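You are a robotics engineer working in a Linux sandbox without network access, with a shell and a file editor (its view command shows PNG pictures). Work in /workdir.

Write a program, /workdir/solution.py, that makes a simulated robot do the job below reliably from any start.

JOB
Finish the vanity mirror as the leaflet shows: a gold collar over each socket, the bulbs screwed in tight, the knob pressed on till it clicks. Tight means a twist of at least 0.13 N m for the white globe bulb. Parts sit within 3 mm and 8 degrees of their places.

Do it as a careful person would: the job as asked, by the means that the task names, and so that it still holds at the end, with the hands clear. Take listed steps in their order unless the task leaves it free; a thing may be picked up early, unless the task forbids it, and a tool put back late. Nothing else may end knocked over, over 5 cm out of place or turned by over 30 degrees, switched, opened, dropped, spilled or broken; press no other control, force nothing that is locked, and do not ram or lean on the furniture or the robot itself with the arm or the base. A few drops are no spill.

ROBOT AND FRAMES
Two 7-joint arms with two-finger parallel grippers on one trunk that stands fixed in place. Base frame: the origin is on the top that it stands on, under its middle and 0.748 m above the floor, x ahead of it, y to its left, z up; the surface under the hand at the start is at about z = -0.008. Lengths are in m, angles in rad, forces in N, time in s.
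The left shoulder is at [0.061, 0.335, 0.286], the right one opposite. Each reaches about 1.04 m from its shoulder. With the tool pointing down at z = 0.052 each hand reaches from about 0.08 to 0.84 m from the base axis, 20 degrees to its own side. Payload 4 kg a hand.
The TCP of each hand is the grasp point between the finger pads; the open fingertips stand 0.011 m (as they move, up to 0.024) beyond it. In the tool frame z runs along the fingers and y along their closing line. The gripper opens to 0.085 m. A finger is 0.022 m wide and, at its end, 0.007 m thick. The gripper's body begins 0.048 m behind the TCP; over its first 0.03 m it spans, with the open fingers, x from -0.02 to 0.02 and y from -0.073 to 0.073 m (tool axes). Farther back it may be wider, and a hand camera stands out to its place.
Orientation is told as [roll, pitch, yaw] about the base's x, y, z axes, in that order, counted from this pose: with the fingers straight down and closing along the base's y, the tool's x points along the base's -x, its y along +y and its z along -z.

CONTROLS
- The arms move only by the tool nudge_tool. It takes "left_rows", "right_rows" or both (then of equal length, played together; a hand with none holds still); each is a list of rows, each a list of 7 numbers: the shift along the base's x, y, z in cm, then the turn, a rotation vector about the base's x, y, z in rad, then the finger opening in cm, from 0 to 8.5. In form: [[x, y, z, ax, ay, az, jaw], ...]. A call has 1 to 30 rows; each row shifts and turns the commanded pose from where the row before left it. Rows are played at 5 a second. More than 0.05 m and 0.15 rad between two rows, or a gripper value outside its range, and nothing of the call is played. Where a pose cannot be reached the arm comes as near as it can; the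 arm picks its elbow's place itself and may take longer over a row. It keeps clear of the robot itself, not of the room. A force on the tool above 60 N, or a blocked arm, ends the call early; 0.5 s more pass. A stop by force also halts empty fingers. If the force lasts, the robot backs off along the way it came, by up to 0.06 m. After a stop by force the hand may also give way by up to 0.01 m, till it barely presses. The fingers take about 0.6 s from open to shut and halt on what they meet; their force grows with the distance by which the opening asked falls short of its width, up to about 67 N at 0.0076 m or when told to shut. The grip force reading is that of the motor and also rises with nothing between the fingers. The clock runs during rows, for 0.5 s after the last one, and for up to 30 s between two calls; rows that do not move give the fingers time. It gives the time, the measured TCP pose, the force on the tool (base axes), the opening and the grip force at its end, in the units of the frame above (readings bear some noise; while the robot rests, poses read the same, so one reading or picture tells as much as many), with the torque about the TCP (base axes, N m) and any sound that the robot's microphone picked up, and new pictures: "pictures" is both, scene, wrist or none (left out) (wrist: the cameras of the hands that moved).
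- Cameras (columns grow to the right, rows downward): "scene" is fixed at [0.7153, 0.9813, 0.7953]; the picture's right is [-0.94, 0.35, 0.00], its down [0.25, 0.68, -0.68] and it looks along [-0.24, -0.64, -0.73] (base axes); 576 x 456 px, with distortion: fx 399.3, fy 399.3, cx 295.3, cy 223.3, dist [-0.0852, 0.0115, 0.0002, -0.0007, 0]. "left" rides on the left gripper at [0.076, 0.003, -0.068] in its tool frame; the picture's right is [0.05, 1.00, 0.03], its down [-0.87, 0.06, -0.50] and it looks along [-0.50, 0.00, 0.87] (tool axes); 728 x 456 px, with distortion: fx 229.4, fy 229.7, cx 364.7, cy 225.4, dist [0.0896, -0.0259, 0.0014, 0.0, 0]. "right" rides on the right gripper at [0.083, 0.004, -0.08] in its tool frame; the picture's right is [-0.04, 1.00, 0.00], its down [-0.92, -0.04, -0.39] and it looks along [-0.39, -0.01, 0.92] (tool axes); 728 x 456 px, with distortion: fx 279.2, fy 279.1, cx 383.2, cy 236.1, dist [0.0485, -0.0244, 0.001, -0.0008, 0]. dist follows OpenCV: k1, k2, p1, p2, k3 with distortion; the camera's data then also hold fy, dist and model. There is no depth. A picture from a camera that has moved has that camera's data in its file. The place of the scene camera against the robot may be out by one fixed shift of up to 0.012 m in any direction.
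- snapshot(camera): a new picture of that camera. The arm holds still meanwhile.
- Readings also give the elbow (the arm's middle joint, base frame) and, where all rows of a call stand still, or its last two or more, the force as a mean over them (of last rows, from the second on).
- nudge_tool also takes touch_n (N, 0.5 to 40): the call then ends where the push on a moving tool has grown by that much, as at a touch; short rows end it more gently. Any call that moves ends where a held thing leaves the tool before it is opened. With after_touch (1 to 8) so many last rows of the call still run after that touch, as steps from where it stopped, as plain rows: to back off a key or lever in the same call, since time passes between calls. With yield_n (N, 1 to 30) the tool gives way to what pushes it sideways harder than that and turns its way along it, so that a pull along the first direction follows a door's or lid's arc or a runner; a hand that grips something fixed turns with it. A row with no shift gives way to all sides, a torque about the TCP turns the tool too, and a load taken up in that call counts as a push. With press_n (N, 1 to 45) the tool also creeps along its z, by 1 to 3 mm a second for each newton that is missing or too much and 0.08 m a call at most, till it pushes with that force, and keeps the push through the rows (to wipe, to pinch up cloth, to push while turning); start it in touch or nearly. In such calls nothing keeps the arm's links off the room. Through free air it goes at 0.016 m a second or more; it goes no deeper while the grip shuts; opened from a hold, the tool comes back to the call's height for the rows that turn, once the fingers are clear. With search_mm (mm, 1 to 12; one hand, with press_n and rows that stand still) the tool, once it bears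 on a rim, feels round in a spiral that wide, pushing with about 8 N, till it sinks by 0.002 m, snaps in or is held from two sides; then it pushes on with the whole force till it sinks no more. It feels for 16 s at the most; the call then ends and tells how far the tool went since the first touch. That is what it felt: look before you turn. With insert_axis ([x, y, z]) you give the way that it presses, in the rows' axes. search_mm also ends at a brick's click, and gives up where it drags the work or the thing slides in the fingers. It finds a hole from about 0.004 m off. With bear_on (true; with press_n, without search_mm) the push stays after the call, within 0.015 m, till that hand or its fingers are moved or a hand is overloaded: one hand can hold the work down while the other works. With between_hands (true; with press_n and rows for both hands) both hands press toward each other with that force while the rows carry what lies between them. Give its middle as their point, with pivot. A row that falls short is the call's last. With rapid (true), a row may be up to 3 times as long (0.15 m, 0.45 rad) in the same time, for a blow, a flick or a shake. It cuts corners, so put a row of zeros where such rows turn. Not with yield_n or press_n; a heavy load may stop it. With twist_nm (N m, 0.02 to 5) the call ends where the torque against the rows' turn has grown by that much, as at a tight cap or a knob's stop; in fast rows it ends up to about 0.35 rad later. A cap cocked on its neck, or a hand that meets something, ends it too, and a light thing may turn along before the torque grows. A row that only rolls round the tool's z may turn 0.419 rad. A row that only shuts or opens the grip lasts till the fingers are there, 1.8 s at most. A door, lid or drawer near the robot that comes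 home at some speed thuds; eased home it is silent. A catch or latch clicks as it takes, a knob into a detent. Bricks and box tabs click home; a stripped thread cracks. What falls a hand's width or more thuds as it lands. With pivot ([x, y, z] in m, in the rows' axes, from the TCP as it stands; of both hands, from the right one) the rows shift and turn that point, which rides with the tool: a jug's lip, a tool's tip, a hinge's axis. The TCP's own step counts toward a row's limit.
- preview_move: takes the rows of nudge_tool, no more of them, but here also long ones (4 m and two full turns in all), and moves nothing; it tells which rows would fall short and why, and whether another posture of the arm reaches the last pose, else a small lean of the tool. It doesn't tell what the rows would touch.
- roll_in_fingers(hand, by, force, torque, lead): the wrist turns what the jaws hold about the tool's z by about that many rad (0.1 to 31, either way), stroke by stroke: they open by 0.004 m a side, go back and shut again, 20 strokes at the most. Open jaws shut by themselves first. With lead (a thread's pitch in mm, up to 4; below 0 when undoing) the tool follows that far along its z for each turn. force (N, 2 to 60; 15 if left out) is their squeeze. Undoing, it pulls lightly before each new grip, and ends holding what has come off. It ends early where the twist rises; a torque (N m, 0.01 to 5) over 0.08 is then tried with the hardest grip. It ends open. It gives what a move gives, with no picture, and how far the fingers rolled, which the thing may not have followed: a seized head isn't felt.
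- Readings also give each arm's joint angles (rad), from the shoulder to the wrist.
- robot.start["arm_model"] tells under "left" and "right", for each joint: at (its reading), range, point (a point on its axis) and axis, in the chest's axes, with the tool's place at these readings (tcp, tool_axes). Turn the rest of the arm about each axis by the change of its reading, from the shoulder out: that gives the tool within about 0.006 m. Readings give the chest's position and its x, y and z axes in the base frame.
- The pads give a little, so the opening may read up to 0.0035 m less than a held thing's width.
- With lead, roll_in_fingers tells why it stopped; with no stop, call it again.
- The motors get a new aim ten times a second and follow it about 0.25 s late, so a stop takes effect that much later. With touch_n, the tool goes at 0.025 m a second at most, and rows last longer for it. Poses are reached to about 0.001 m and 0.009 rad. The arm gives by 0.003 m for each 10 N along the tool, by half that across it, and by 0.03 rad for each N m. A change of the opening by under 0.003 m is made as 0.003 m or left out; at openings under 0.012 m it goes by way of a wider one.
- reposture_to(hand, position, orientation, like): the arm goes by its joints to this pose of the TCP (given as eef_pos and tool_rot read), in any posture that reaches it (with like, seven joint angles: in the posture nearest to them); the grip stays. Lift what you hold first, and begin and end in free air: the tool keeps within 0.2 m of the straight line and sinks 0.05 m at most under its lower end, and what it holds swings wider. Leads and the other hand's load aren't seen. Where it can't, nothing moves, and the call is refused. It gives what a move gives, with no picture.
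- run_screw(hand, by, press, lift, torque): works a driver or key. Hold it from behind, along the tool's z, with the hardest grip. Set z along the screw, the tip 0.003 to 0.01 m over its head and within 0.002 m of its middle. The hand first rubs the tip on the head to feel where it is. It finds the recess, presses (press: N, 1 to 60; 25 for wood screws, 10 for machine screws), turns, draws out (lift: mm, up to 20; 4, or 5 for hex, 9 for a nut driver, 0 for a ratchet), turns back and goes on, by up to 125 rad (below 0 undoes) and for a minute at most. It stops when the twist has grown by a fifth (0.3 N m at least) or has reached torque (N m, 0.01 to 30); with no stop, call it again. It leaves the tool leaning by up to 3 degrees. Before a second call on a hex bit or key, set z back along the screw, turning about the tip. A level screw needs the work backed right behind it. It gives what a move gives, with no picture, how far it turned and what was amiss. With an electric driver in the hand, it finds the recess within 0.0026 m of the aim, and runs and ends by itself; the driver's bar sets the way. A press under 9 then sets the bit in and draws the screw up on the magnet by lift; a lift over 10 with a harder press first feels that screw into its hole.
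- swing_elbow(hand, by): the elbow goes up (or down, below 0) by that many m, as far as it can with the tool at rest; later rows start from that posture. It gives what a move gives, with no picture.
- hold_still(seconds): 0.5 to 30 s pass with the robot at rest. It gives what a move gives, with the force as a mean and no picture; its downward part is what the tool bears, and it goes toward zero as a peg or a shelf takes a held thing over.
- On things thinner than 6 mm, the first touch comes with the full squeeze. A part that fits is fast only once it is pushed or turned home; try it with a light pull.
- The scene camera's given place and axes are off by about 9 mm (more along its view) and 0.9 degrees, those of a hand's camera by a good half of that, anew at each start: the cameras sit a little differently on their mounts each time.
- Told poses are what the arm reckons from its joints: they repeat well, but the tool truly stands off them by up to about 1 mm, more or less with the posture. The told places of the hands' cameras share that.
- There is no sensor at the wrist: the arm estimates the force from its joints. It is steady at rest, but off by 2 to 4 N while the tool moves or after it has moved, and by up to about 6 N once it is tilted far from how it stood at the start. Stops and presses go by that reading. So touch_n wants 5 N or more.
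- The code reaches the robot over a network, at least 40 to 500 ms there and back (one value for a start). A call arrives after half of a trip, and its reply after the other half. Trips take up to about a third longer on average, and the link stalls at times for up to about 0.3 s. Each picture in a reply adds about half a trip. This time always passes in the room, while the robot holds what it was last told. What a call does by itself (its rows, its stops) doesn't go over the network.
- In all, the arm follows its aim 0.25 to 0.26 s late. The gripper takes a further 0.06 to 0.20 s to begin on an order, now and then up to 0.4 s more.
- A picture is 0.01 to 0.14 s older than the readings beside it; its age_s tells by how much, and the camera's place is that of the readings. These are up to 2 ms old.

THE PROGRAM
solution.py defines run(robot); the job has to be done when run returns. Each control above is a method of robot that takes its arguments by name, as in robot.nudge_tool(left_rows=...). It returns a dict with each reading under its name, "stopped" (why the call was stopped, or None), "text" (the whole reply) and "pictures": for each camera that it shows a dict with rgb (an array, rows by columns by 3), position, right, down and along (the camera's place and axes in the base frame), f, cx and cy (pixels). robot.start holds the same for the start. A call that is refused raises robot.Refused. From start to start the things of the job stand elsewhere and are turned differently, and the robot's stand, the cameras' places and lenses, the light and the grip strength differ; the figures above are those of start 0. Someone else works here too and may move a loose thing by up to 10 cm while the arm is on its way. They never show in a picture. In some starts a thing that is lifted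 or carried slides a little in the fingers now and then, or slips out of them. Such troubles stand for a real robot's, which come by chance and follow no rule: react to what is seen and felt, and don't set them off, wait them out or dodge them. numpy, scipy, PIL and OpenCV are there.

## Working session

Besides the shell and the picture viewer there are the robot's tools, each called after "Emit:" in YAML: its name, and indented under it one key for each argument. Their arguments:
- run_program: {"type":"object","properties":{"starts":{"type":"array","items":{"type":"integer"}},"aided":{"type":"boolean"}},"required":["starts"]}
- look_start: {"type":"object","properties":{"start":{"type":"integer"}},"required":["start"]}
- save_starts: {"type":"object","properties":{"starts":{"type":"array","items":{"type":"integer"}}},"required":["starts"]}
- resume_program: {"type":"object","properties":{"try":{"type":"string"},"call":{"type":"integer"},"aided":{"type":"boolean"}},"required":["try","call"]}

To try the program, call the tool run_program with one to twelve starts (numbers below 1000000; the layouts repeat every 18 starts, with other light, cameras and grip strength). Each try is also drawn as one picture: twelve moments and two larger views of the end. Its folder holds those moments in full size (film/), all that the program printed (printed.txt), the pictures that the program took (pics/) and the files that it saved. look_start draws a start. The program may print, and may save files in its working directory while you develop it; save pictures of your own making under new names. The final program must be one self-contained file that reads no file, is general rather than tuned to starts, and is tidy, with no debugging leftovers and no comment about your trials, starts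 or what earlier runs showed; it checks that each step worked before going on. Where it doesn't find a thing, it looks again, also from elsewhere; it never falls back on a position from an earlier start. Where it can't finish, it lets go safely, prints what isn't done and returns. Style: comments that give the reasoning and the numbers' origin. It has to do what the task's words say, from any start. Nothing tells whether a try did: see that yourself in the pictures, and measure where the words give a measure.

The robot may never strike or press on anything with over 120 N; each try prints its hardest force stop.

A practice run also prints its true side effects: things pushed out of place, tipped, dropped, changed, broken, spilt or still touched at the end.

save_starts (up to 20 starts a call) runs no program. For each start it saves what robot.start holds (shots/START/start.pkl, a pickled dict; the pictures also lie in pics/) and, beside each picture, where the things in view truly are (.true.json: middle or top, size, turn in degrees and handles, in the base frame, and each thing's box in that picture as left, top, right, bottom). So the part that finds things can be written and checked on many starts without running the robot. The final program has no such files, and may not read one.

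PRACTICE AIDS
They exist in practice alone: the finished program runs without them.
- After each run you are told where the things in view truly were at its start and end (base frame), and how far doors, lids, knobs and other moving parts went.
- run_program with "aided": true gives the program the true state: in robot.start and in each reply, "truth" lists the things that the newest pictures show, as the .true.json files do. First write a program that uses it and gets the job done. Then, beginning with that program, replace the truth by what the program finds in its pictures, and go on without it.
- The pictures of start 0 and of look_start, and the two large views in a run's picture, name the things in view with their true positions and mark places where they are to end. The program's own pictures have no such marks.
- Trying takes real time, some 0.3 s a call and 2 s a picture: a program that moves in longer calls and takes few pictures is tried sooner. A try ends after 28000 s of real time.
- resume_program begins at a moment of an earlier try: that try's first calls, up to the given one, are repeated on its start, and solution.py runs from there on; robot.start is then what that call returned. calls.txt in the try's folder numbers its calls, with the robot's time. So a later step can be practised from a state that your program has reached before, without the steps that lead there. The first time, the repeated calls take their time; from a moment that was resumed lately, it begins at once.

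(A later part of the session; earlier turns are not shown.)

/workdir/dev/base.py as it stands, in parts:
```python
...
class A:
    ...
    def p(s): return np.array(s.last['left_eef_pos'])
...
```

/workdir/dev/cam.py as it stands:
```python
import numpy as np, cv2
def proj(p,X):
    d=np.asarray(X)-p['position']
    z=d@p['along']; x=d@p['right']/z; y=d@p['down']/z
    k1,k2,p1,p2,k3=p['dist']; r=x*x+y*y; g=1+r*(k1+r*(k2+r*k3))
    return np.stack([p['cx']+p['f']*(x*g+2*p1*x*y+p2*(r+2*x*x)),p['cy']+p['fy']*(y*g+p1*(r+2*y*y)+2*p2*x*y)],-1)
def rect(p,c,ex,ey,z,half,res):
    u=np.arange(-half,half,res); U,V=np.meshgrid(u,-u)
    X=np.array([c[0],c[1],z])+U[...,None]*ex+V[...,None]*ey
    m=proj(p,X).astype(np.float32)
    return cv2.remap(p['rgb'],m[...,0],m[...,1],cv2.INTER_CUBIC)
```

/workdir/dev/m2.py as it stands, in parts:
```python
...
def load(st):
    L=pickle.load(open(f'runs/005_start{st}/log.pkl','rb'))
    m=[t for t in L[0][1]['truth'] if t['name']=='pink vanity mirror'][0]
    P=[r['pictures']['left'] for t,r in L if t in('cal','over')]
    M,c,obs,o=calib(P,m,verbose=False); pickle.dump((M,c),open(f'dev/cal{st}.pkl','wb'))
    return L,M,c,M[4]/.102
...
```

```bash
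cd /workdir; cut -c1-260 $(ls -d runs/*/ | tail -1)dbg.txt | sed 's/None None//; s/, /,/g'
```

```text
[0.4135,0.4347,0.0713] 3.086 [0.0,-0.2,0.6] Tz -0.06 g 63.1 M [0.543,0.443,0.015] -137.0 rel 286.0 slip 332 
[0.4133,0.435,0.0711] 2.674 [0.0,0.3,-0.1] Tz -0.1 g 62.8 M [0.543,0.443,0.015] -137.0 rel 262.0 slip 332 None stopped in row 10 (left hand): the torque grew by the amount asked; the commanded pose is now the measured one
[0.4133,0.4352,0.0716] -2.609 [-1.0,1.0,3.0] Tz -0.2 g 62.7 M [0.543,0.443,0.015] -137.0 rel 319.0 slip 331 
[0.4134,0.4352,0.0716] -2.714 [-0.1,1.2,0.2] Tz -0.07 g 63.2 M [0.543,0.443,0.015] -137.0 rel 313.0 slip 332 None stopped in row 4 (left hand): the torque grew by the amount asked; the commanded pose is now the measured one
[0.4133,0.4355,0.0722] -1.712 [0.7,0.5,0.2] Tz -0.01 g 62.6 M [0.543,0.443,0.015] -137.0 rel 11.0 slip 332 
[0.4135,0.4354,0.0717] -2.709 [-0.4,-0.4,0.7] Tz 0.02 g 63.0 M [0.543,0.443,0.015] -137.0 rel 314.0 slip 332 
[0.4136,0.4353,0.0708] 1.871 [-6.0,0.9,22.4] Tz 0.03 g 62.9 M [0.544,0.443,0.015] -137.0 rel 216.0 slip 332 
[0.4136,0.4353,0.0708] 1.832 [-5.0,-0.3,21.2] Tz -0.03 g 63.1 M [0.544,0.443,0.015] -137.0 rel 214.0 slip 332 
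[0.4136,0.4353,0.0707] 1.798 [-5.1,-0.2,21.9] Tz -0.05 g 63.0 M [0.544,0.443,0.015] -137.0 rel 212.0 slip 332 
[0.4136,0.4353,0.0707] 1.763 [-4.7,0.0,22.6] Tz 0.04 g 63.1 M [0.544,0.443,0.015] -137.0 rel 210.0 slip 332 
[0.4137,0.4353,0.0707] 1.734 [-4.8,0.4,21.9] Tz -0.01 g 63.5 M [0.544,0.443,0.015] -137.0 rel 208.0 slip 332 
[0.4137,0.4353,0.0707] 1.697 [-5.5,-0.1,22.4] Tz -0.01 g 63.3 M [0.544,0.443,0.015] -137.0 rel 206.0 slip 332 
[0.4138,0.4354,0.0707] 1.66 [-5.3,-0.4,19.2] Tz -0.01 g 62.9 M [0.544,0.443,0.015] -137.0 rel 204.0 slip 332 
[0.4138,0.4353,0.0706] 1.623 [-4.9,-0.3,19.2] Tz 0.08 g 62.7 M [0.544,0.443,0.015] -137.0 rel 202.0 slip 332 
[0.4138,0.4354,0.0706] 1.586 [-4.9,0.5,19.1] Tz 0.03 g 62.7 M [0.544,0.443,0.015] -137.0 rel 200.0 slip 332 
[0.4147,0.4352,0.0703] 1.569 [-2.6,2.3,18.4] Tz 0.42 g 63.1 M [0.545,0.44,0.015] -138.0 rel 200.0 slip 332 
[0.4156,0.4348,0.0704] 1.525 [-0.9,0.9,18.2] Tz 0.44 g 63.2 M [0.546,0.434,0.015] -141.0 rel 200.0 slip 332 
[0.4158,0.4349,0.0704] 1.498 [-1.7,0.1,19.2] Tz 0.58 g 63.0 M [0.546,0.431,0.015] -142.0 rel 200.0 slip 332 
[0.416,0.4346,0.0704] 1.461 [-1.6,-0.8,19.2] Tz 0.31 g 63.2 M [0.546,0.426,0.015] -144.0 rel 200.0 slip 332 
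[0.4161,0.4345,0.0704] 1.421 [-1.3,-0.4,18.3] Tz 0.39 g 62.7 M [0.545,0.42,0.015] -147.0 rel 200.0 slip 332 
[0.4159,0.4351,0.0704] 1.391 [-0.5,-0.3,17.2] Tz 0.38 g 63.1 M [0.545,0.417,0.015] -148.0 rel 200.0 slip 332 
[0.4157,0.4343,0.0704] 1.351 [-1.2,0.2,18.4] Tz 0.52 g 63.2 M [0.544,0.411,0.015] -151.0 rel 200.0 slip 332 
[0.416,0.4347,0.0704] 1.323 [-2.0,0.1,18.0] Tz 0.6 g 63.1 M [0.543,0.408,0.015] -152.0 rel 200.0 slip 332 
[0.4156,0.4351,0.0704] 1.288 [-1.7,0.3,18.6] Tz 0.55 g 63.2 M [0.542,0.404,0.015] -154.0 rel 200.0 slip 332 
[0.4157,0.4348,0.0704] 1.253 [-1.4,0.2,18.5] Tz 0.53 g 63.0 M [0.541,0.399,0.015] -156.0 rel 200.0 slip 332 
[0.4158,0.4349,0.0704] 1.215 [-1.3,-0.5,18.6] Tz 0.58 g 63.3 M [0.54,0.395,0.015] -158.0 rel 200.0 slip 332 
[0.4157,0.4347,0.0704] 1.18 [-0.7,0.6,17.8] Tz 0.48 g 63.3 M [0.538,0.39,0.015] -160.0 rel 199.0 slip 331 
[0.4161,0.435,0.0704] 1.143 [-0.3,0.3,18.8] Tz 0.52 g 63.4 M [0.537,0.386,0.015] -162.0 rel 199.0 slip 332 
[0.4155,0.4344,0.0704] 1.105 [-0.5,-0.4,19.2] Tz 0.36 g 63.0 M [0.534,0.381,0.015] -165.0 rel 200.0 slip 332 
[0.416,0.4346,0.0704] 1.084 [0.3,-0.2,18.9] Tz 0.51 g 62.7 M [0.533,0.378,0.015] -166.0 rel 200.0 slip 332 
[0.4161,0.4349,0.0703] 1.044 [0.7,0.5,19.2] Tz 0.59 g 62.7 M [0.531,0.374,0.015] -168.0 rel 200.0 slip 332 
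[0.4161,0.4349,0.0703] 1.009 [0.4,-1.7,19.9] Tz 0.64 g 62.7 M [0.529,0.37,0.015] -170.0 rel 200.0 slip 332 
[0.4159,0.435,0.0703] 0.977 [0.1,0.5,19.8] Tz 0.47 g 63.3 M [0.527,0.367,0.015] -172.0 rel 200.0 slip 332 
[0.4159,0.4353,0.0703] 0.941 [1.6,0.4,19.5] Tz 0.69 g 63.0 M [0.524,0.363,0.015] -174.0 rel 200.0 slip 332 
[0.4159,0.4356,0.0704] 0.913 [2.0,0.5,19.0] Tz 0.66 g 63.2 M [0.522,0.36,0.015] -176.0 rel 200.0 slip 332 
[0.4167,0.4357,0.0705] 0.876 [0.5,0.0,18.8] Tz 0.56 g 62.9 M [0.52,0.357,0.015] -178.0 rel 200.0 slip 332 
[0.4162,0.4352,0.0705] 0.841 [1.1,0.7,18.9] Tz 0.67 g 63.5 M [0.517,0.353,0.015] -180.0 rel 200.0 slip 332 
[0.4159,0.4358,0.0704] 0.805 [1.2,0.4,19.3] Tz 0.53 g 63.6 M [0.513,0.349,0.015] 178.0 rel 200.0 slip 332 
[0.4163,0.4359,0.0704] 0.766 [0.3,0.1,19.9] Tz 0.63 g 62.9 M [0.511,0.346,0.015] 176.0 rel 200.0 slip 332 
[0.4164,0.4354,0.0704] 0.731 [0.6,0.0,19.3] Tz 0.67 g 63.6 M [0.507,0.342,0.015] 174.0 rel 200.0 slip 332 
[0.4172,0.437,0.0703] 0.702 [2.8,1.9,18.3] Tz 0.82 g 63.0 M [0.506,0.341,0.015] 172.0 rel 200.0 slip 332 
[0.4171,0.4373,0.0703] 0.667 [3.0,2.3,17.5] Tz 0.7 g 62.6 M [0.502,0.338,0.015] 170.0 rel 200.0 slip 332 
[0.4165,0.4367,0.0702] 0.63 [1.8,1.5,17.6] Tz 0.47 g 63.0 M [0.498,0.335,0.015] 168.0 rel 200.0 slip 332 
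[0.4179,0.4368,0.0702] 0.61 [4.2,1.5,16.7] Tz 1.12 g 62.8 M [0.498,0.334,0.015] 167.0 rel 200.0 slip 332 
[0.4176,0.4363,0.0701] 0.576 [4.6,0.5,17.0] Tz 1.12 g 60.9 M [0.498,0.334,0.015] 167.0 rel 200.0 slip 334 
[0.4173,0.4364,0.0702] 0.538 [4.7,1.7,16.7] Tz 1.09 g 59.5 M [0.498,0.334,0.015] 167.0 rel 200.0 slip 336 
```

```bash
cd /workdir; df -h . | tail -1
cat > dev/col.py <<'EOF'
from ba0 import *
import json
for st in range(0,36,2):
    s=pickle.load(open(f'shots/{st}/start.pkl','rb')); p=s['pictures']['left']
    T=json.load(open(f'shots/{st}/pics/000_scene.true.json'))['things']
    im=np.log(cv2.GaussianBlur(p['rgb'].astype(np.float32),(0,0),.8)+6)
    def at(X,r=1):
        u,v=proj(p,X).round().astype(int)
        if not(r<u<727-r and r<v<455-r): return np.zeros((0,3))
        return im[v-r:v+r+1,u-r:u+r+1].reshape(-1,3)
    m=T[0]; th=np.radians(m['yaw']); ex=np.array([np.cos(th),np.sin(th),0]); ey=np.array([-np.sin(th),np.cos(th),0]); c=np.array(m['centre'])
    pink=np.median(np.vstack([at(c-ey*.1+ex*a,2) for a in(-.05,.05)]),0)
    B=np.median(np.vstack([at(np.array(t['centre'])+[0,0,.011],4) for t in T if 'globe' in t['name']]),0)
    G=np.vstack([at(t['centre'],10) for t in T if t['name']=='gold bulb collar']); g=G[:,:2].mean(1)-G[:,2]
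    gold=np.median(G[g>np.percentile(g,85)],0); H=G[G.sum(1)>np.percentile(G.sum(1),75)]; tray=np.median(H,0)
    K=np.vstack([at(t['centre'],7) for t in T if 'knob' in t['name']]); knob=np.median(K[K.sum(1)<np.percentile(K.sum(1),20)],0)
    tab=np.median(at(c+[-.13,.13,-.02],3),0); fl=np.median(at([.4,1.3,-.75],5),0)
    f=lambda v:'%5.2f %5.2f %5.2f |'%(v.mean(),v[0]+v[2]-2*v[1],(v[0]+v[1])/2-v[2])
    if st==0: print('   L,mag,yel: bulb abs | pink | gold | tray | knob | table | floor (rel. bulb)')
    print('%2d'%st,f(B),*[f(v-B) for v in(pink,gold,tray,knob,tab,fl)])
EOF
python3 dev/col.py
```

```text
/dev/vda        252G  1.9G   80G   3% /
   L,mag,yel: bulb abs | pink | gold | tray | knob | table | floor (rel. bulb)
 0  4.82  0.13  0.05 | -0.09  0.37 -0.01 | -0.92 -0.40  0.65 | -0.08  0.01 -0.16 | -1.44  0.17 -0.20 |  0.08  0.08  0.04 | -0.49 -0.03 -0.03 |
 2  4.83 -0.19  0.20 | -0.08  0.37  0.00 | -0.84 -0.60  0.82 | -0.20  0.03 -0.09 | -1.36  0.07 -0.17 |  0.16 -0.01  0.09 | -0.35  0.07 -0.06 |
 4  4.75  0.04  0.12 |  0.05  0.38 -0.04 | -0.74 -0.49  0.66 | -0.23 -0.03 -0.06 | -1.23  0.07 -0.16 |  0.09 -0.07  0.11 | -0.20 -0.03 -0.05 |
 6  4.62 -0.14  0.15 | -0.01  0.32 -0.03 | -0.67 -0.33  0.52 | -0.07  0.03 -0.14 | -1.24  0.12 -0.16 |  0.28  0.02  0.13 | -0.03  0.03 -0.05 |
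 8  5.00 -0.01  0.13 | -0.34  0.29 -0.01 | -1.06 -0.47  0.69 | -0.37  0.00 -0.09 | -1.58  0.05 -0.14 | -0.13 -0.01  0.09 | -0.29 -0.00 -0.04 |
10  4.84  0.01  0.13 | -0.17  0.33 -0.01 | -0.86 -0.21  0.39 | -0.27  0.02 -0.13 | -1.51  0.12 -0.13 | -0.06 -0.12  0.11 | -0.37  0.03 -0.03 |
12  5.08  0.07  0.10 | -0.12  0.38 -0.06 | -0.95 -0.27  0.53 | -0.32  0.04 -0.16 | -1.58  0.16 -0.20 | -0.29  0.03 -0.05 | -0.38  0.03 -0.04 |
14  4.82 -0.05  0.20 | -0.08  0.36 -0.03 | -0.80 -0.32  0.56 | -0.08  0.04 -0.17 | -1.36  0.14 -0.18 |  0.12 -0.10  0.12 | -0.43  0.02 -0.06 |
16  4.79 -0.16  0.23 | -0.08  0.38 -0.04 | -0.96 -0.33  0.55 | -0.17  0.05 -0.16 | -1.47  0.04 -0.11 | -0.20 -0.09  0.21 | -0.47 -0.00 -0.04 |
18  4.93 -0.05  0.06 | -0.15  0.31 -0.04 | -0.89 -0.30  0.52 | -0.40  0.01 -0.03 | -1.50  0.09 -0.17 | -0.03  0.05  0.06 | -0.53  0.01 -0.06 |
20  5.01  0.03  0.13 | -0.21  0.34 -0.01 | -1.09 -0.46  0.71 | -0.44 -0.01 -0.08 | -1.50  0.14 -0.14 | -0.25 -0.13  0.22 | -0.40 -0.03 -0.02 |
22  4.90 -0.07  0.09 | -0.23  0.35 -0.02 | -0.90 -0.21  0.41 | -0.22  0.04 -0.14 | -1.53  0.12 -0.15 | -0.04 -0.04  0.21 | -0.32 -0.00 -0.02 |
24  5.10 -0.09  0.17 | -0.37  0.35  0.03 | -1.06 -0.44  0.74 | -0.27  0.05 -0.15 | -1.58  0.13 -0.18 | -0.17  0.10  0.08 | -0.46  0.03 -0.04 |
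26  4.92 -0.06  0.14 | -0.21  0.40 -0.04 | -0.98 -0.33  0.55 | -0.27  0.03 -0.14 | -1.67  0.05 -0.15 | -0.23  0.01  0.13 | -0.38 -0.03 -0.03 |
28  4.82 -0.07  0.18 |  0.02  0.34 -0.01 | -0.81 -0.56  0.82 | -0.10  0.00 -0.13 | -1.34  0.06 -0.21 |  0.12 -0.09  0.19 | -0.20  0.04 -0.09 |
30  5.00 -0.15  0.15 | -0.11  0.31 -0.03 | -0.90 -0.26  0.45 | -0.25  0.03 -0.11 | -1.56  0.06 -0.15 | -0.27 -0.00 -0.02 | -0.30  0.01 -0.02 |
32  5.05 -0.07  0.07 | -0.30  0.32 -0.02 | -0.98 -0.30  0.61 | -0.28  0.04 -0.13 | -1.66  0.06 -0.17 | -0.12 -0.12  0.13 | -0.40  0.02 -0.05 |
34  5.00  0.04  0.07 | -0.09  0.29 -0.01 | -0.86 -0.24  0.41 | -0.14  0.02 -0.14 | -1.38  0.11 -0.14 | -0.02 -0.12  0.15 | -0.35 -0.01 -0.03 |
```

```bash
cd /workdir && ls -la . dev runs shots | head -120
```

```text
.:
total 40
drwxr-xr-x  8 agent agent 4096 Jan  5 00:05 .
drwxr-xr-x 22 root  root  4096 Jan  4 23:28 ..
drwxr-xr-x  2 agent agent 4096 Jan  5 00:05 dev
drwxr-xr-x  2 agent agent 4096 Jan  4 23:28 pics
drwxr-xr-x 13 agent agent 4096 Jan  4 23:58 runs
drwxr-xr-x 38 agent agent 4096 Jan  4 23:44 shots
-rw-r--r--  1 agent agent 3051 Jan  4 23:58 solution.py
drwxr-xr-x  3 agent agent 4096 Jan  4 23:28 start0
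drwxr-xr-x  2 agent agent 4096 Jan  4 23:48 v

dev:
total 80
drwxr-xr-x 2 agent agent 4096 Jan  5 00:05 .
drwxr-xr-x 8 agent agent 4096 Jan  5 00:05 ..
-rw-r--r-- 1 agent agent 3995 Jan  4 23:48 ba0.py
-rw-r--r-- 1 agent agent 1912 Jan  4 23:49 base.py
-rw-r--r-- 1 agent agent  276 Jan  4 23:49 cal0.pkl
-rw-r--r-- 1 agent agent  308 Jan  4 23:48 cal1.pkl
-rw-r--r-- 1 agent agent  308 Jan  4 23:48 cal12.pkl
-rw-r--r-- 1 agent agent  276 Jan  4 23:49 cal4.pkl
-rw-r--r-- 1 agent agent  308 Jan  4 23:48 cal7.pkl
-rw-r--r-- 1 agent agent  308 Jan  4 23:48 cal9.pkl
-rw-r--r-- 1 agent agent  551 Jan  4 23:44 cam.py
-rw-r--r-- 1 agent agent 1464 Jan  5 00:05 col.py
-rw-r--r-- 1 agent agent 1745 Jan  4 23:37 e1.py
-rw-r--r-- 1 agent agent 2113 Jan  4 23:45 e2.py
-rw-r--r-- 1 agent agent 2396 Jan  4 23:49 e3.py
-rw-r--r-- 1 agent agent 1561 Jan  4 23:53 e4.py
-rw-r--r-- 1 agent agent 1139 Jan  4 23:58 e5.py
-rw-r--r-- 1 agent agent 1291 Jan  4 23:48 m1.py
-rw-r--r-- 1 agent agent 2253 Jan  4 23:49 m2.py
-rw-r--r-- 1 agent agent  704 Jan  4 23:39 mont.py

runs:
total 52
drwxr-xr-x 13 agent agent 4096 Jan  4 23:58 .
drwxr-xr-x  8 agent agent 4096 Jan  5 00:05 ..
drwxr-xr-x  3 agent agent 4096 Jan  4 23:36 002_start6
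drwxr-xr-x  4 agent agent 4096 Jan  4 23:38 003_start0
drwxr-xr-x  4 agent agent 4096 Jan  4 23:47 005_start0
drwxr-xr-x  4 agent agent 4096 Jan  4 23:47 005_start1
drwxr-xr-x  4 agent agent 4096 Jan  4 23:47 005_start12
drwxr-xr-x  4 agent agent 4096 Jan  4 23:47 005_start4
drwxr-xr-x  4 agent agent 4096 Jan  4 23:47 005_start7
drwxr-xr-x  4 agent agent 4096 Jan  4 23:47 005_start9
drwxr-xr-x  4 agent agent 4096 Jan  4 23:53 006_start0
drwxr-xr-x  4 agent agent 4096 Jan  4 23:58 007_start0
drwxr-xr-x  4 agent agent 4096 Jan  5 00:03 008_start0

shots:
total 152
drwxr-xr-x 38 agent agent 4096 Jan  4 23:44 .
drwxr-xr-x  8 agent agent 4096 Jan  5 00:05 ..
drwxr-xr-x  3 agent agent 4096 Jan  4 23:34 0
drwxr-xr-x  3 agent agent 4096 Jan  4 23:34 1
drwxr-xr-x  3 agent agent 4096 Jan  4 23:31 10
drwxr-xr-x  3 agent agent 4096 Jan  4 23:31 11
drwxr-xr-x  3 agent agent 4096 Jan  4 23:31 12
drwxr-xr-x  3 agent agent 4096 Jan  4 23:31 13
drwxr-xr-x  3 agent agent 4096 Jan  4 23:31 14
drwxr-xr-x  3 agent agent 4096 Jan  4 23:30 15
drwxr-xr-x  3 agent agent 4096 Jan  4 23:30 16
drwxr-xr-x  3 agent agent 4096 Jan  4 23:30 17
drwxr-xr-x  3 agent agent 4096 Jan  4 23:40 18
drwxr-xr-x  3 agent agent 4096 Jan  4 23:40 19
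drwxr-xr-x  3 agent agent 4096 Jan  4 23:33 2
drwxr-xr-x  3 agent agent 4096 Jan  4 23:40 20
drwxr-xr-x  3 agent agent 4096 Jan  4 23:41 21
drwxr-xr-x  3 agent agent 4096 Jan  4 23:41 22
drwxr-xr-x  3 agent agent 4096 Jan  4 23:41 23
drwxr-xr-x  3 agent agent 4096 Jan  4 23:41 24
drwxr-xr-x  3 agent agent 4096 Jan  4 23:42 25
drwxr-xr-x  3 agent agent 4096 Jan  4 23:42 26
drwxr-xr-x  3 agent agent 4096 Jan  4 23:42 27
drwxr-xr-x  3 agent agent 4096 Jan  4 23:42 28
drwxr-xr-x  3 agent agent 4096 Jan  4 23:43 29
drwxr-xr-x  3 agent agent 4096 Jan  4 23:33 3
drwxr-xr-x  3 agent agent 4096 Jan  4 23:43 30
drwxr-xr-x  3 agent agent 4096 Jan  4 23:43 31
drwxr-xr-x  3 agent agent 4096 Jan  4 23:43 32
drwxr-xr-x  3 agent agent 4096 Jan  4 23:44 33
drwxr-xr-x  3 agent agent 4096 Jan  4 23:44 34
drwxr-xr-x  3 agent agent 4096 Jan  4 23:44 35
drwxr-xr-x  3 agent agent 4096 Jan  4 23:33 4
drwxr-xr-x  3 agent agent 4096 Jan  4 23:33 5
drwxr-xr-x  3 agent agent 4096 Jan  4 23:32 6
drwxr-xr-x  3 agent agent 4096 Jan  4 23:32 7
drwxr-xr-x  3 agent agent 4096 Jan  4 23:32 8
drwxr-xr-x  3 agent agent 4096 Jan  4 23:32 9
```

```bash
cd /workdir && cat dev/base.py dev/cam.py dev/mont.py dev/ba0.py; cat solution.py | head -150
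```

```text
import numpy as np, pickle, time
from scipy.spatial.transform import Rotation as Rot
np.set_printoptions(precision=4, suppress=True, linewidth=200)
R0=np.diag([-1.,1,-1])
def toolR(rpy): return Rot.from_euler('xyz',rpy).as_matrix()@R0
_f=open('dbg.txt','w')
def P(*a): print(*a,file=_f,flush=True)
class A:
    def __init__(s,robot):
        s.r=robot; s.last=robot.start; s.log=[]; s.jaw=min(8.5,s.last['left_gripper_width']*100); s.truth={}
        s.note(s.last,'start')
    def note(s,rep,tag=''):
        s.last=rep
        s.log.append((tag,rep))
        return rep
    @property
    def p(s): return np.array(s.last['left_eef_pos'])
    @property
    def R(s): return toolR(s.last['left_tool_rot'])
    def show(s,tag=''):
        l=s.last
        P(tag,'t',l['time_s'],'p',l['left_eef_pos'],'r',l['left_tool_rot'],'F',l['left_force'],'T',l['left_ft_torque'],'w',l['left_gripper_width'],'g',l['left_gripper_force'],'stop',l['stopped'],{k:v for k,v in l.items() if not k.startswith(('left_','right_','chest')) and 'joints allow' not in k and 'stopped in' not in k and k not in('text','pictures','truth','time_s','stopped','arm_model')})
    def rows(s,rows,tag='',**k):
        return s.note(s.r.nudge_tool(left_rows=[[float(v) for v in r] for r in rows],**k),tag)
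    def go(s,p,rpy=None,jaw=None,step=0.04,tag='',settle=0,**k):
        if jaw is not None: s.jaw=jaw
        d=np.array(p)-s.p
        w=np.zeros(3)
        if rpy is not None:
            w=Rot.from_matrix(toolR(rpy)@s.R.T).as_rotvec()
        n=max(1,int(np.ceil(max(np.linalg.norm(d)/step,np.linalg.norm(w)/0.14))))
        return s.rows([[*(d/n*100),*(w/n),s.jaw]]*n+[[0]*6+[s.jaw]]*settle,tag,**k)
    def grip(s,jaw,n=2,**k):
        s.jaw=jaw
        return s.rows([[0]*6+[jaw]]*n,'grip',**k)
    def save(s):
        pickle.dump(s.log,open('log.pkl','wb'))
def things(rep,name): return [t for t in rep['truth'] if t['name']==name]
import numpy as np, cv2
def proj(p,X):
    d=np.asarray(X)-p['position']
    z=d@p['along']; x=d@p['right']/z; y=d@p['down']/z
    k1,k2,p1,p2,k3=p['dist']; r=x*x+y*y; g=1+r*(k1+r*(k2+r*k3))
    return np.stack([p['cx']+p['f']*(x*g+2*p1*x*y+p2*(r+2*x*x)),p['cy']+p['fy']*(y*g+p1*(r+2*y*y)+2*p2*x*y)],-1)
def rect(p,c,ex,ey,z,half,res):
    u=np.arange(-half,half,res); U,V=np.meshgrid(u,-u)
    X=np.array([c[0],c[1],z])+U[...,None]*ex+V[...,None]*ey
    m=proj(p,X).astype(np.float32)
    return cv2.remap(p['rgb'],m[...,0],m[...,1],cv2.INTER_CUBIC)
import sys
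from PIL import Image, ImageDraw
import numpy as np
def mont(ims,cols,out,gain=1.0,labels=None):
    ims=[Image.fromarray(i) if isinstance(i,np.ndarray) else i for i in ims]
    w=max(i.width for i in ims);h=max(i.height for i in ims)
    W=Image.new('RGB',(w*cols,h*((len(ims)+cols-1)//cols)))
    for k,i in enumerate(ims):
        i=i.convert('RGB').point(lambda v:min(255,int(v*gain)))
        if labels: ImageDraw.Draw(i).text((3,3),str(labels[k]),fill=(255,255,0))
        W.paste(i,(w*(k%cols),h*(k//cols)))
    W.save(out)
if __name__=='__main__':
    mont([Image.open(f) for f in sys.argv[4:]],int(sys.argv[2]),sys.argv[1],float(sys.argv[3]),[f.split('/')[-1] for f in sys.argv[4:]])
import sys; sys.path.insert(0,'dev')
import pickle, numpy as np, cv2
from scipy.optimize import least_squares
from scipy.spatial.transform import Rotation as Rot
from scipy import ndimage as ndi
from cam import *; from mont import *
np.set_printoptions(precision=4,suppress=True,linewidth=200)
def corr(p,c):
    R=np.stack([p['right'],p['down'],p['along']],1)
    R2=R@Rot.from_rotvec(c[3:6]).as_matrix()
    q=dict(p); q['position']=p['position']+R@c[:3]; q['right'],q['down'],q['along']=R2.T
    if len(c)>6:
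        q['f']=p['f']*(1+c[6]); q['fy']=p['fy']*(1+c[6]); q['cx']=p['cx']+c[7]*100; q['cy']=p['cy']+c[8]*100
        q['dist']=p['dist']+np.array([c[9],0,0,0,0])
    return q
def samp(im,uv): return cv2.remap(im,uv[...,0].astype(np.float32),uv[...,1].astype(np.float32),cv2.INTER_CUBIC,borderValue=0)
def socks(m):
    x,y,z,th,a,b=m
    ex=np.array([np.cos(th),np.sin(th),0]); ey=np.array([-np.sin(th),np.cos(th),0])
    return np.array([[x,y,z]+i*a*ex+j*b*ey for i in(-1,1) for j in(-1,0,1)])
def find(p,X,s,win):
    res=0.0005; h=win+0.014; u=np.arange(-round(h/res),round(h/res)+1)*res; U,V=np.meshgrid(u,u)
    g=np.log(p['rgb'][...,1].astype(np.float32)+10)
    im=samp(g,proj(p,X+np.stack([U,V,0*U],-1)))
    k=np.arange(-28,29)*res; r=np.hypot(*np.meshgrid(k,k))/s
    T=np.where(r<.007,-1.,np.where(r<.0105,1,0)); T[r<.003]=0; T[(r>.0105)&(r<.0125)]=-.3
    T[T>0]/=T[T>0].sum(); T[T<0]/=-T[T<0].sum()
    S=cv2.filter2D(im,-1,T.astype(np.float32))[28:-28,28:-28]
    i,j=np.unravel_index(S.argmax(),S.shape)
    c=X+[u[28+j],u[28+i],0]
    ang=np.arange(48)*2*np.pi/48; D=np.stack([np.cos(ang),np.sin(ang),0*ang],1)
    rr=np.arange(.0045,.0105,.0001)*s
    g=p['rgb'][...,1].astype(np.float32)
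    for it in range(3):
        P=samp(g,proj(p,c+D[:,None]*rr[None,:,None]))
        G=ndi.gaussian_filter(P,(0.7,4),order=(0,1),mode=('wrap','nearest'))
        e=rr[G.argmax(1)]
        A=np.c_[D[:,:2],np.ones(48)]; w=np.ones(48)
        for _ in range(5):
            sol=np.linalg.lstsq(A*w[:,None],e*w,rcond=None)[0]; r_=e-A@sol; w=1/np.sqrt(1+(r_/.0003)**2)
        c=c+[sol[0],sol[1],0]
    return c,S.max(),np.median(abs(r_)),sol[2],np.percentile(G.max(1),10)/np.median(G.max(1))
def calib(P,m,full=False,verbose=True):
    s=m['size'][0]/.255
    M=np.array([*m['centre'][:2],m['foot_top_z'][1],np.radians(m['yaw']),.1*s,.084*s]); c=np.zeros(10 if full else 6)
    for it,win in enumerate([.02,.01,.003,.002]):
        obs=[]
        for vi,p in enumerate(P):
            q=corr(p,c)
            for k,X in enumerate(socks(M)):
                uv=proj(q,X)
                if not(15<uv[0]<713 and 15<uv[1]<440): continue
                cc,sc,rs,rad,cov=find(q,X,s,win)
                v=q['position']-cc; inc=np.degrees(np.arccos(v[2]/np.linalg.norm(v)))
                if sc>0.3 and rs<.0004 and cov>.4 and .006<rad/s<.009 and inc<50: obs.append((vi,k,proj(q,cc),rad/s,np.linalg.norm(v),inc))
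        def res(x):
            S=socks(x[:6]); Q=[corr(p,x[6:]) for p in P]
            return np.concatenate([proj(Q[vi],S[k])-uv for vi,k,uv,*_ in obs]+[x[6:12]/.1])
        o=least_squares(res,np.r_[M,c],loss='soft_l1',f_scale=.5,x_scale=.01)
        M,c=o.x[:6],o.x[6:]
    if verbose: print('n',len(obs),'rms %.2f'%np.sqrt(np.mean(o.fun[:-6]**2)),'dxyz',np.round((M[:3]-[*m['centre'][:2],m['foot_top_z'][1]])*1e3,1),'a,b',M[4:]/s,'c',np.round(c*1e3,1),'rad %.4f'%np.median([o[3] for o in obs]))
    return M,c,obs,o
if __name__=='__main__':
  for st in [0,1,4,7,9,12]:
    L=pickle.load(open(f'runs/005_start{st}/log.pkl','rb'))
    m=[t for t in L[0][1]['truth'] if t['name']=='pink vanity mirror'][0]
    P=[r['pictures']['left'] for t,r in L if t in('cal','over')]
    print(st)
    calib(P,m); M,c,obs,o=calib(P,m,True)
    pickle.dump((M,c),open(f'dev/cal{st}.pkl','wb'))
    r=L[3][1]; q=corr(r['pictures']['left'],c); R=Rot.from_euler('xyz',r['left_tool_rot']).as_matrix()@np.diag([-1,1,-1])
    print('   cam in tool',R.T@(q['position']-r['left_eef_pos']))
import numpy as np, pickle, time
from scipy.spatial.transform import Rotation as Rot
np.set_printoptions(precision=4, suppress=True, linewidth=200)
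R0=np.diag([-1.,1,-1])
def toolR(rpy): return Rot.from_euler('xyz',rpy).as_matrix()@R0
_f=open('dbg.txt','w')
def P(*a): print(*a,file=_f,flush=True)
class A:
    def __init__(s,robot):
        s.r=robot; s.last=robot.start; s.log=[]; s.jaw=min(8.5,s.last['left_gripper_width']*100); s.truth={}
        s.note(s.last,'start')
    def note(s,rep,tag=''):
        s.last=rep
        s.log.append((tag,rep))
        return rep
    @property
    def p(s): return np.array(s.last['left_eef_pos'])
    @property
    def R(s): return toolR(s.last['left_tool_rot'])
    def show(s,tag=''):
        l=s.last
        P(tag,'t',l['time_s'],'p',l['left_eef_pos'],'r',l['left_tool_rot'],'F',l['left_force'],'T',l['left_ft_torque'],'w',l['left_gripper_width'],'g',l['left_gripper_force'],'stop',l['stopped'],{k:v for k,v in l.items() if not k.startswith(('left_','right_','chest')) and 'joints allow' not in k and 'stopped in' not in k and k not in('text','pictures','truth','time_s','stopped','arm_model')})
    def rows(s,rows,tag='',**k):
        return s.note(s.r.nudge_tool(left_rows=[[float(v) for v in r] for r in rows],**k),tag)
    def go(s,p,rpy=None,jaw=None,step=0.04,tag='',settle=0,**k):
        if jaw is not None: s.jaw=jaw
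        d=np.array(p)-s.p
        w=np.zeros(3)
        if rpy is not None:
            w=Rot.from_matrix(toolR(rpy)@s.R.T).as_rotvec()
        n=max(1,int(np.ceil(max(np.linalg.norm(d)/step,np.linalg.norm(w)/0.14))))
        return s.rows([[*(d/n*100),*(w/n),s.jaw]]*n+[[0]*6+[s.jaw]]*settle,tag,**k)
    def grip(s,jaw,n=2,**k):
        s.jaw=jaw
        return s.rows([[0]*6+[jaw]]*n,'grip',**k)
    def save(s):
        pickle.dump(s.log,open('log.pkl','wb'))
def things(rep,name): return [t for t in rep['truth'] if t['name']==name]
M=np.array([0.5438889336255792, 0.4426604118078187, 0.03620016604971831, -2.385843554183048, 0.10018964391753304, 0.08352064586871816])

def run(robot):
    a=A(robot); S=a.p
    def tr(): 
        T=[t for t in a.last['truth'] if t['name']=='pink vanity mirror' or 'globe' in t['name'] and np.hypot(*(t['centre']-S)[:2])<.02]
        l=a.last
        P(l['left_eef_pos'],l['left_tool_rot'][2],l['left_force'],'Tz',l['left_ft_torque'][2],'g',l['left_gripper_force'],'M',T[0]['centre'],T[0]['yaw'],'rel',(T[1]['yaw']-T[0]['yaw'])%360,'slip',round((T[1]['yaw']-np.degrees(l['left_tool_rot'][2]))%360),l.get('heard'),l['stopped'])
    try:
        a.grip(2.8)
        for i in range(3):
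            a.rows([[0,0,0,0,0,0.1,2.8]]*10,pictures='wrist'); tr()
            a.rows([[0,0,0,0,0,-0.05,2.8]]*20,pictures='wrist',twist_nm=[.05,.1,.15][i]); tr()
        a.go(a.p,[0,0,1.9]); 
        for i in range(12):
            a.rows([[0,0,-.15,0,0,0,2.8]])
            if a.last['left_force'][2]>18: break
        for i in range(40):
            d=0.035
            a.rows([[0,0,0,0,0,-d,2.8]],pictures='wrist'); tr()
    finally:
        a.save()
```

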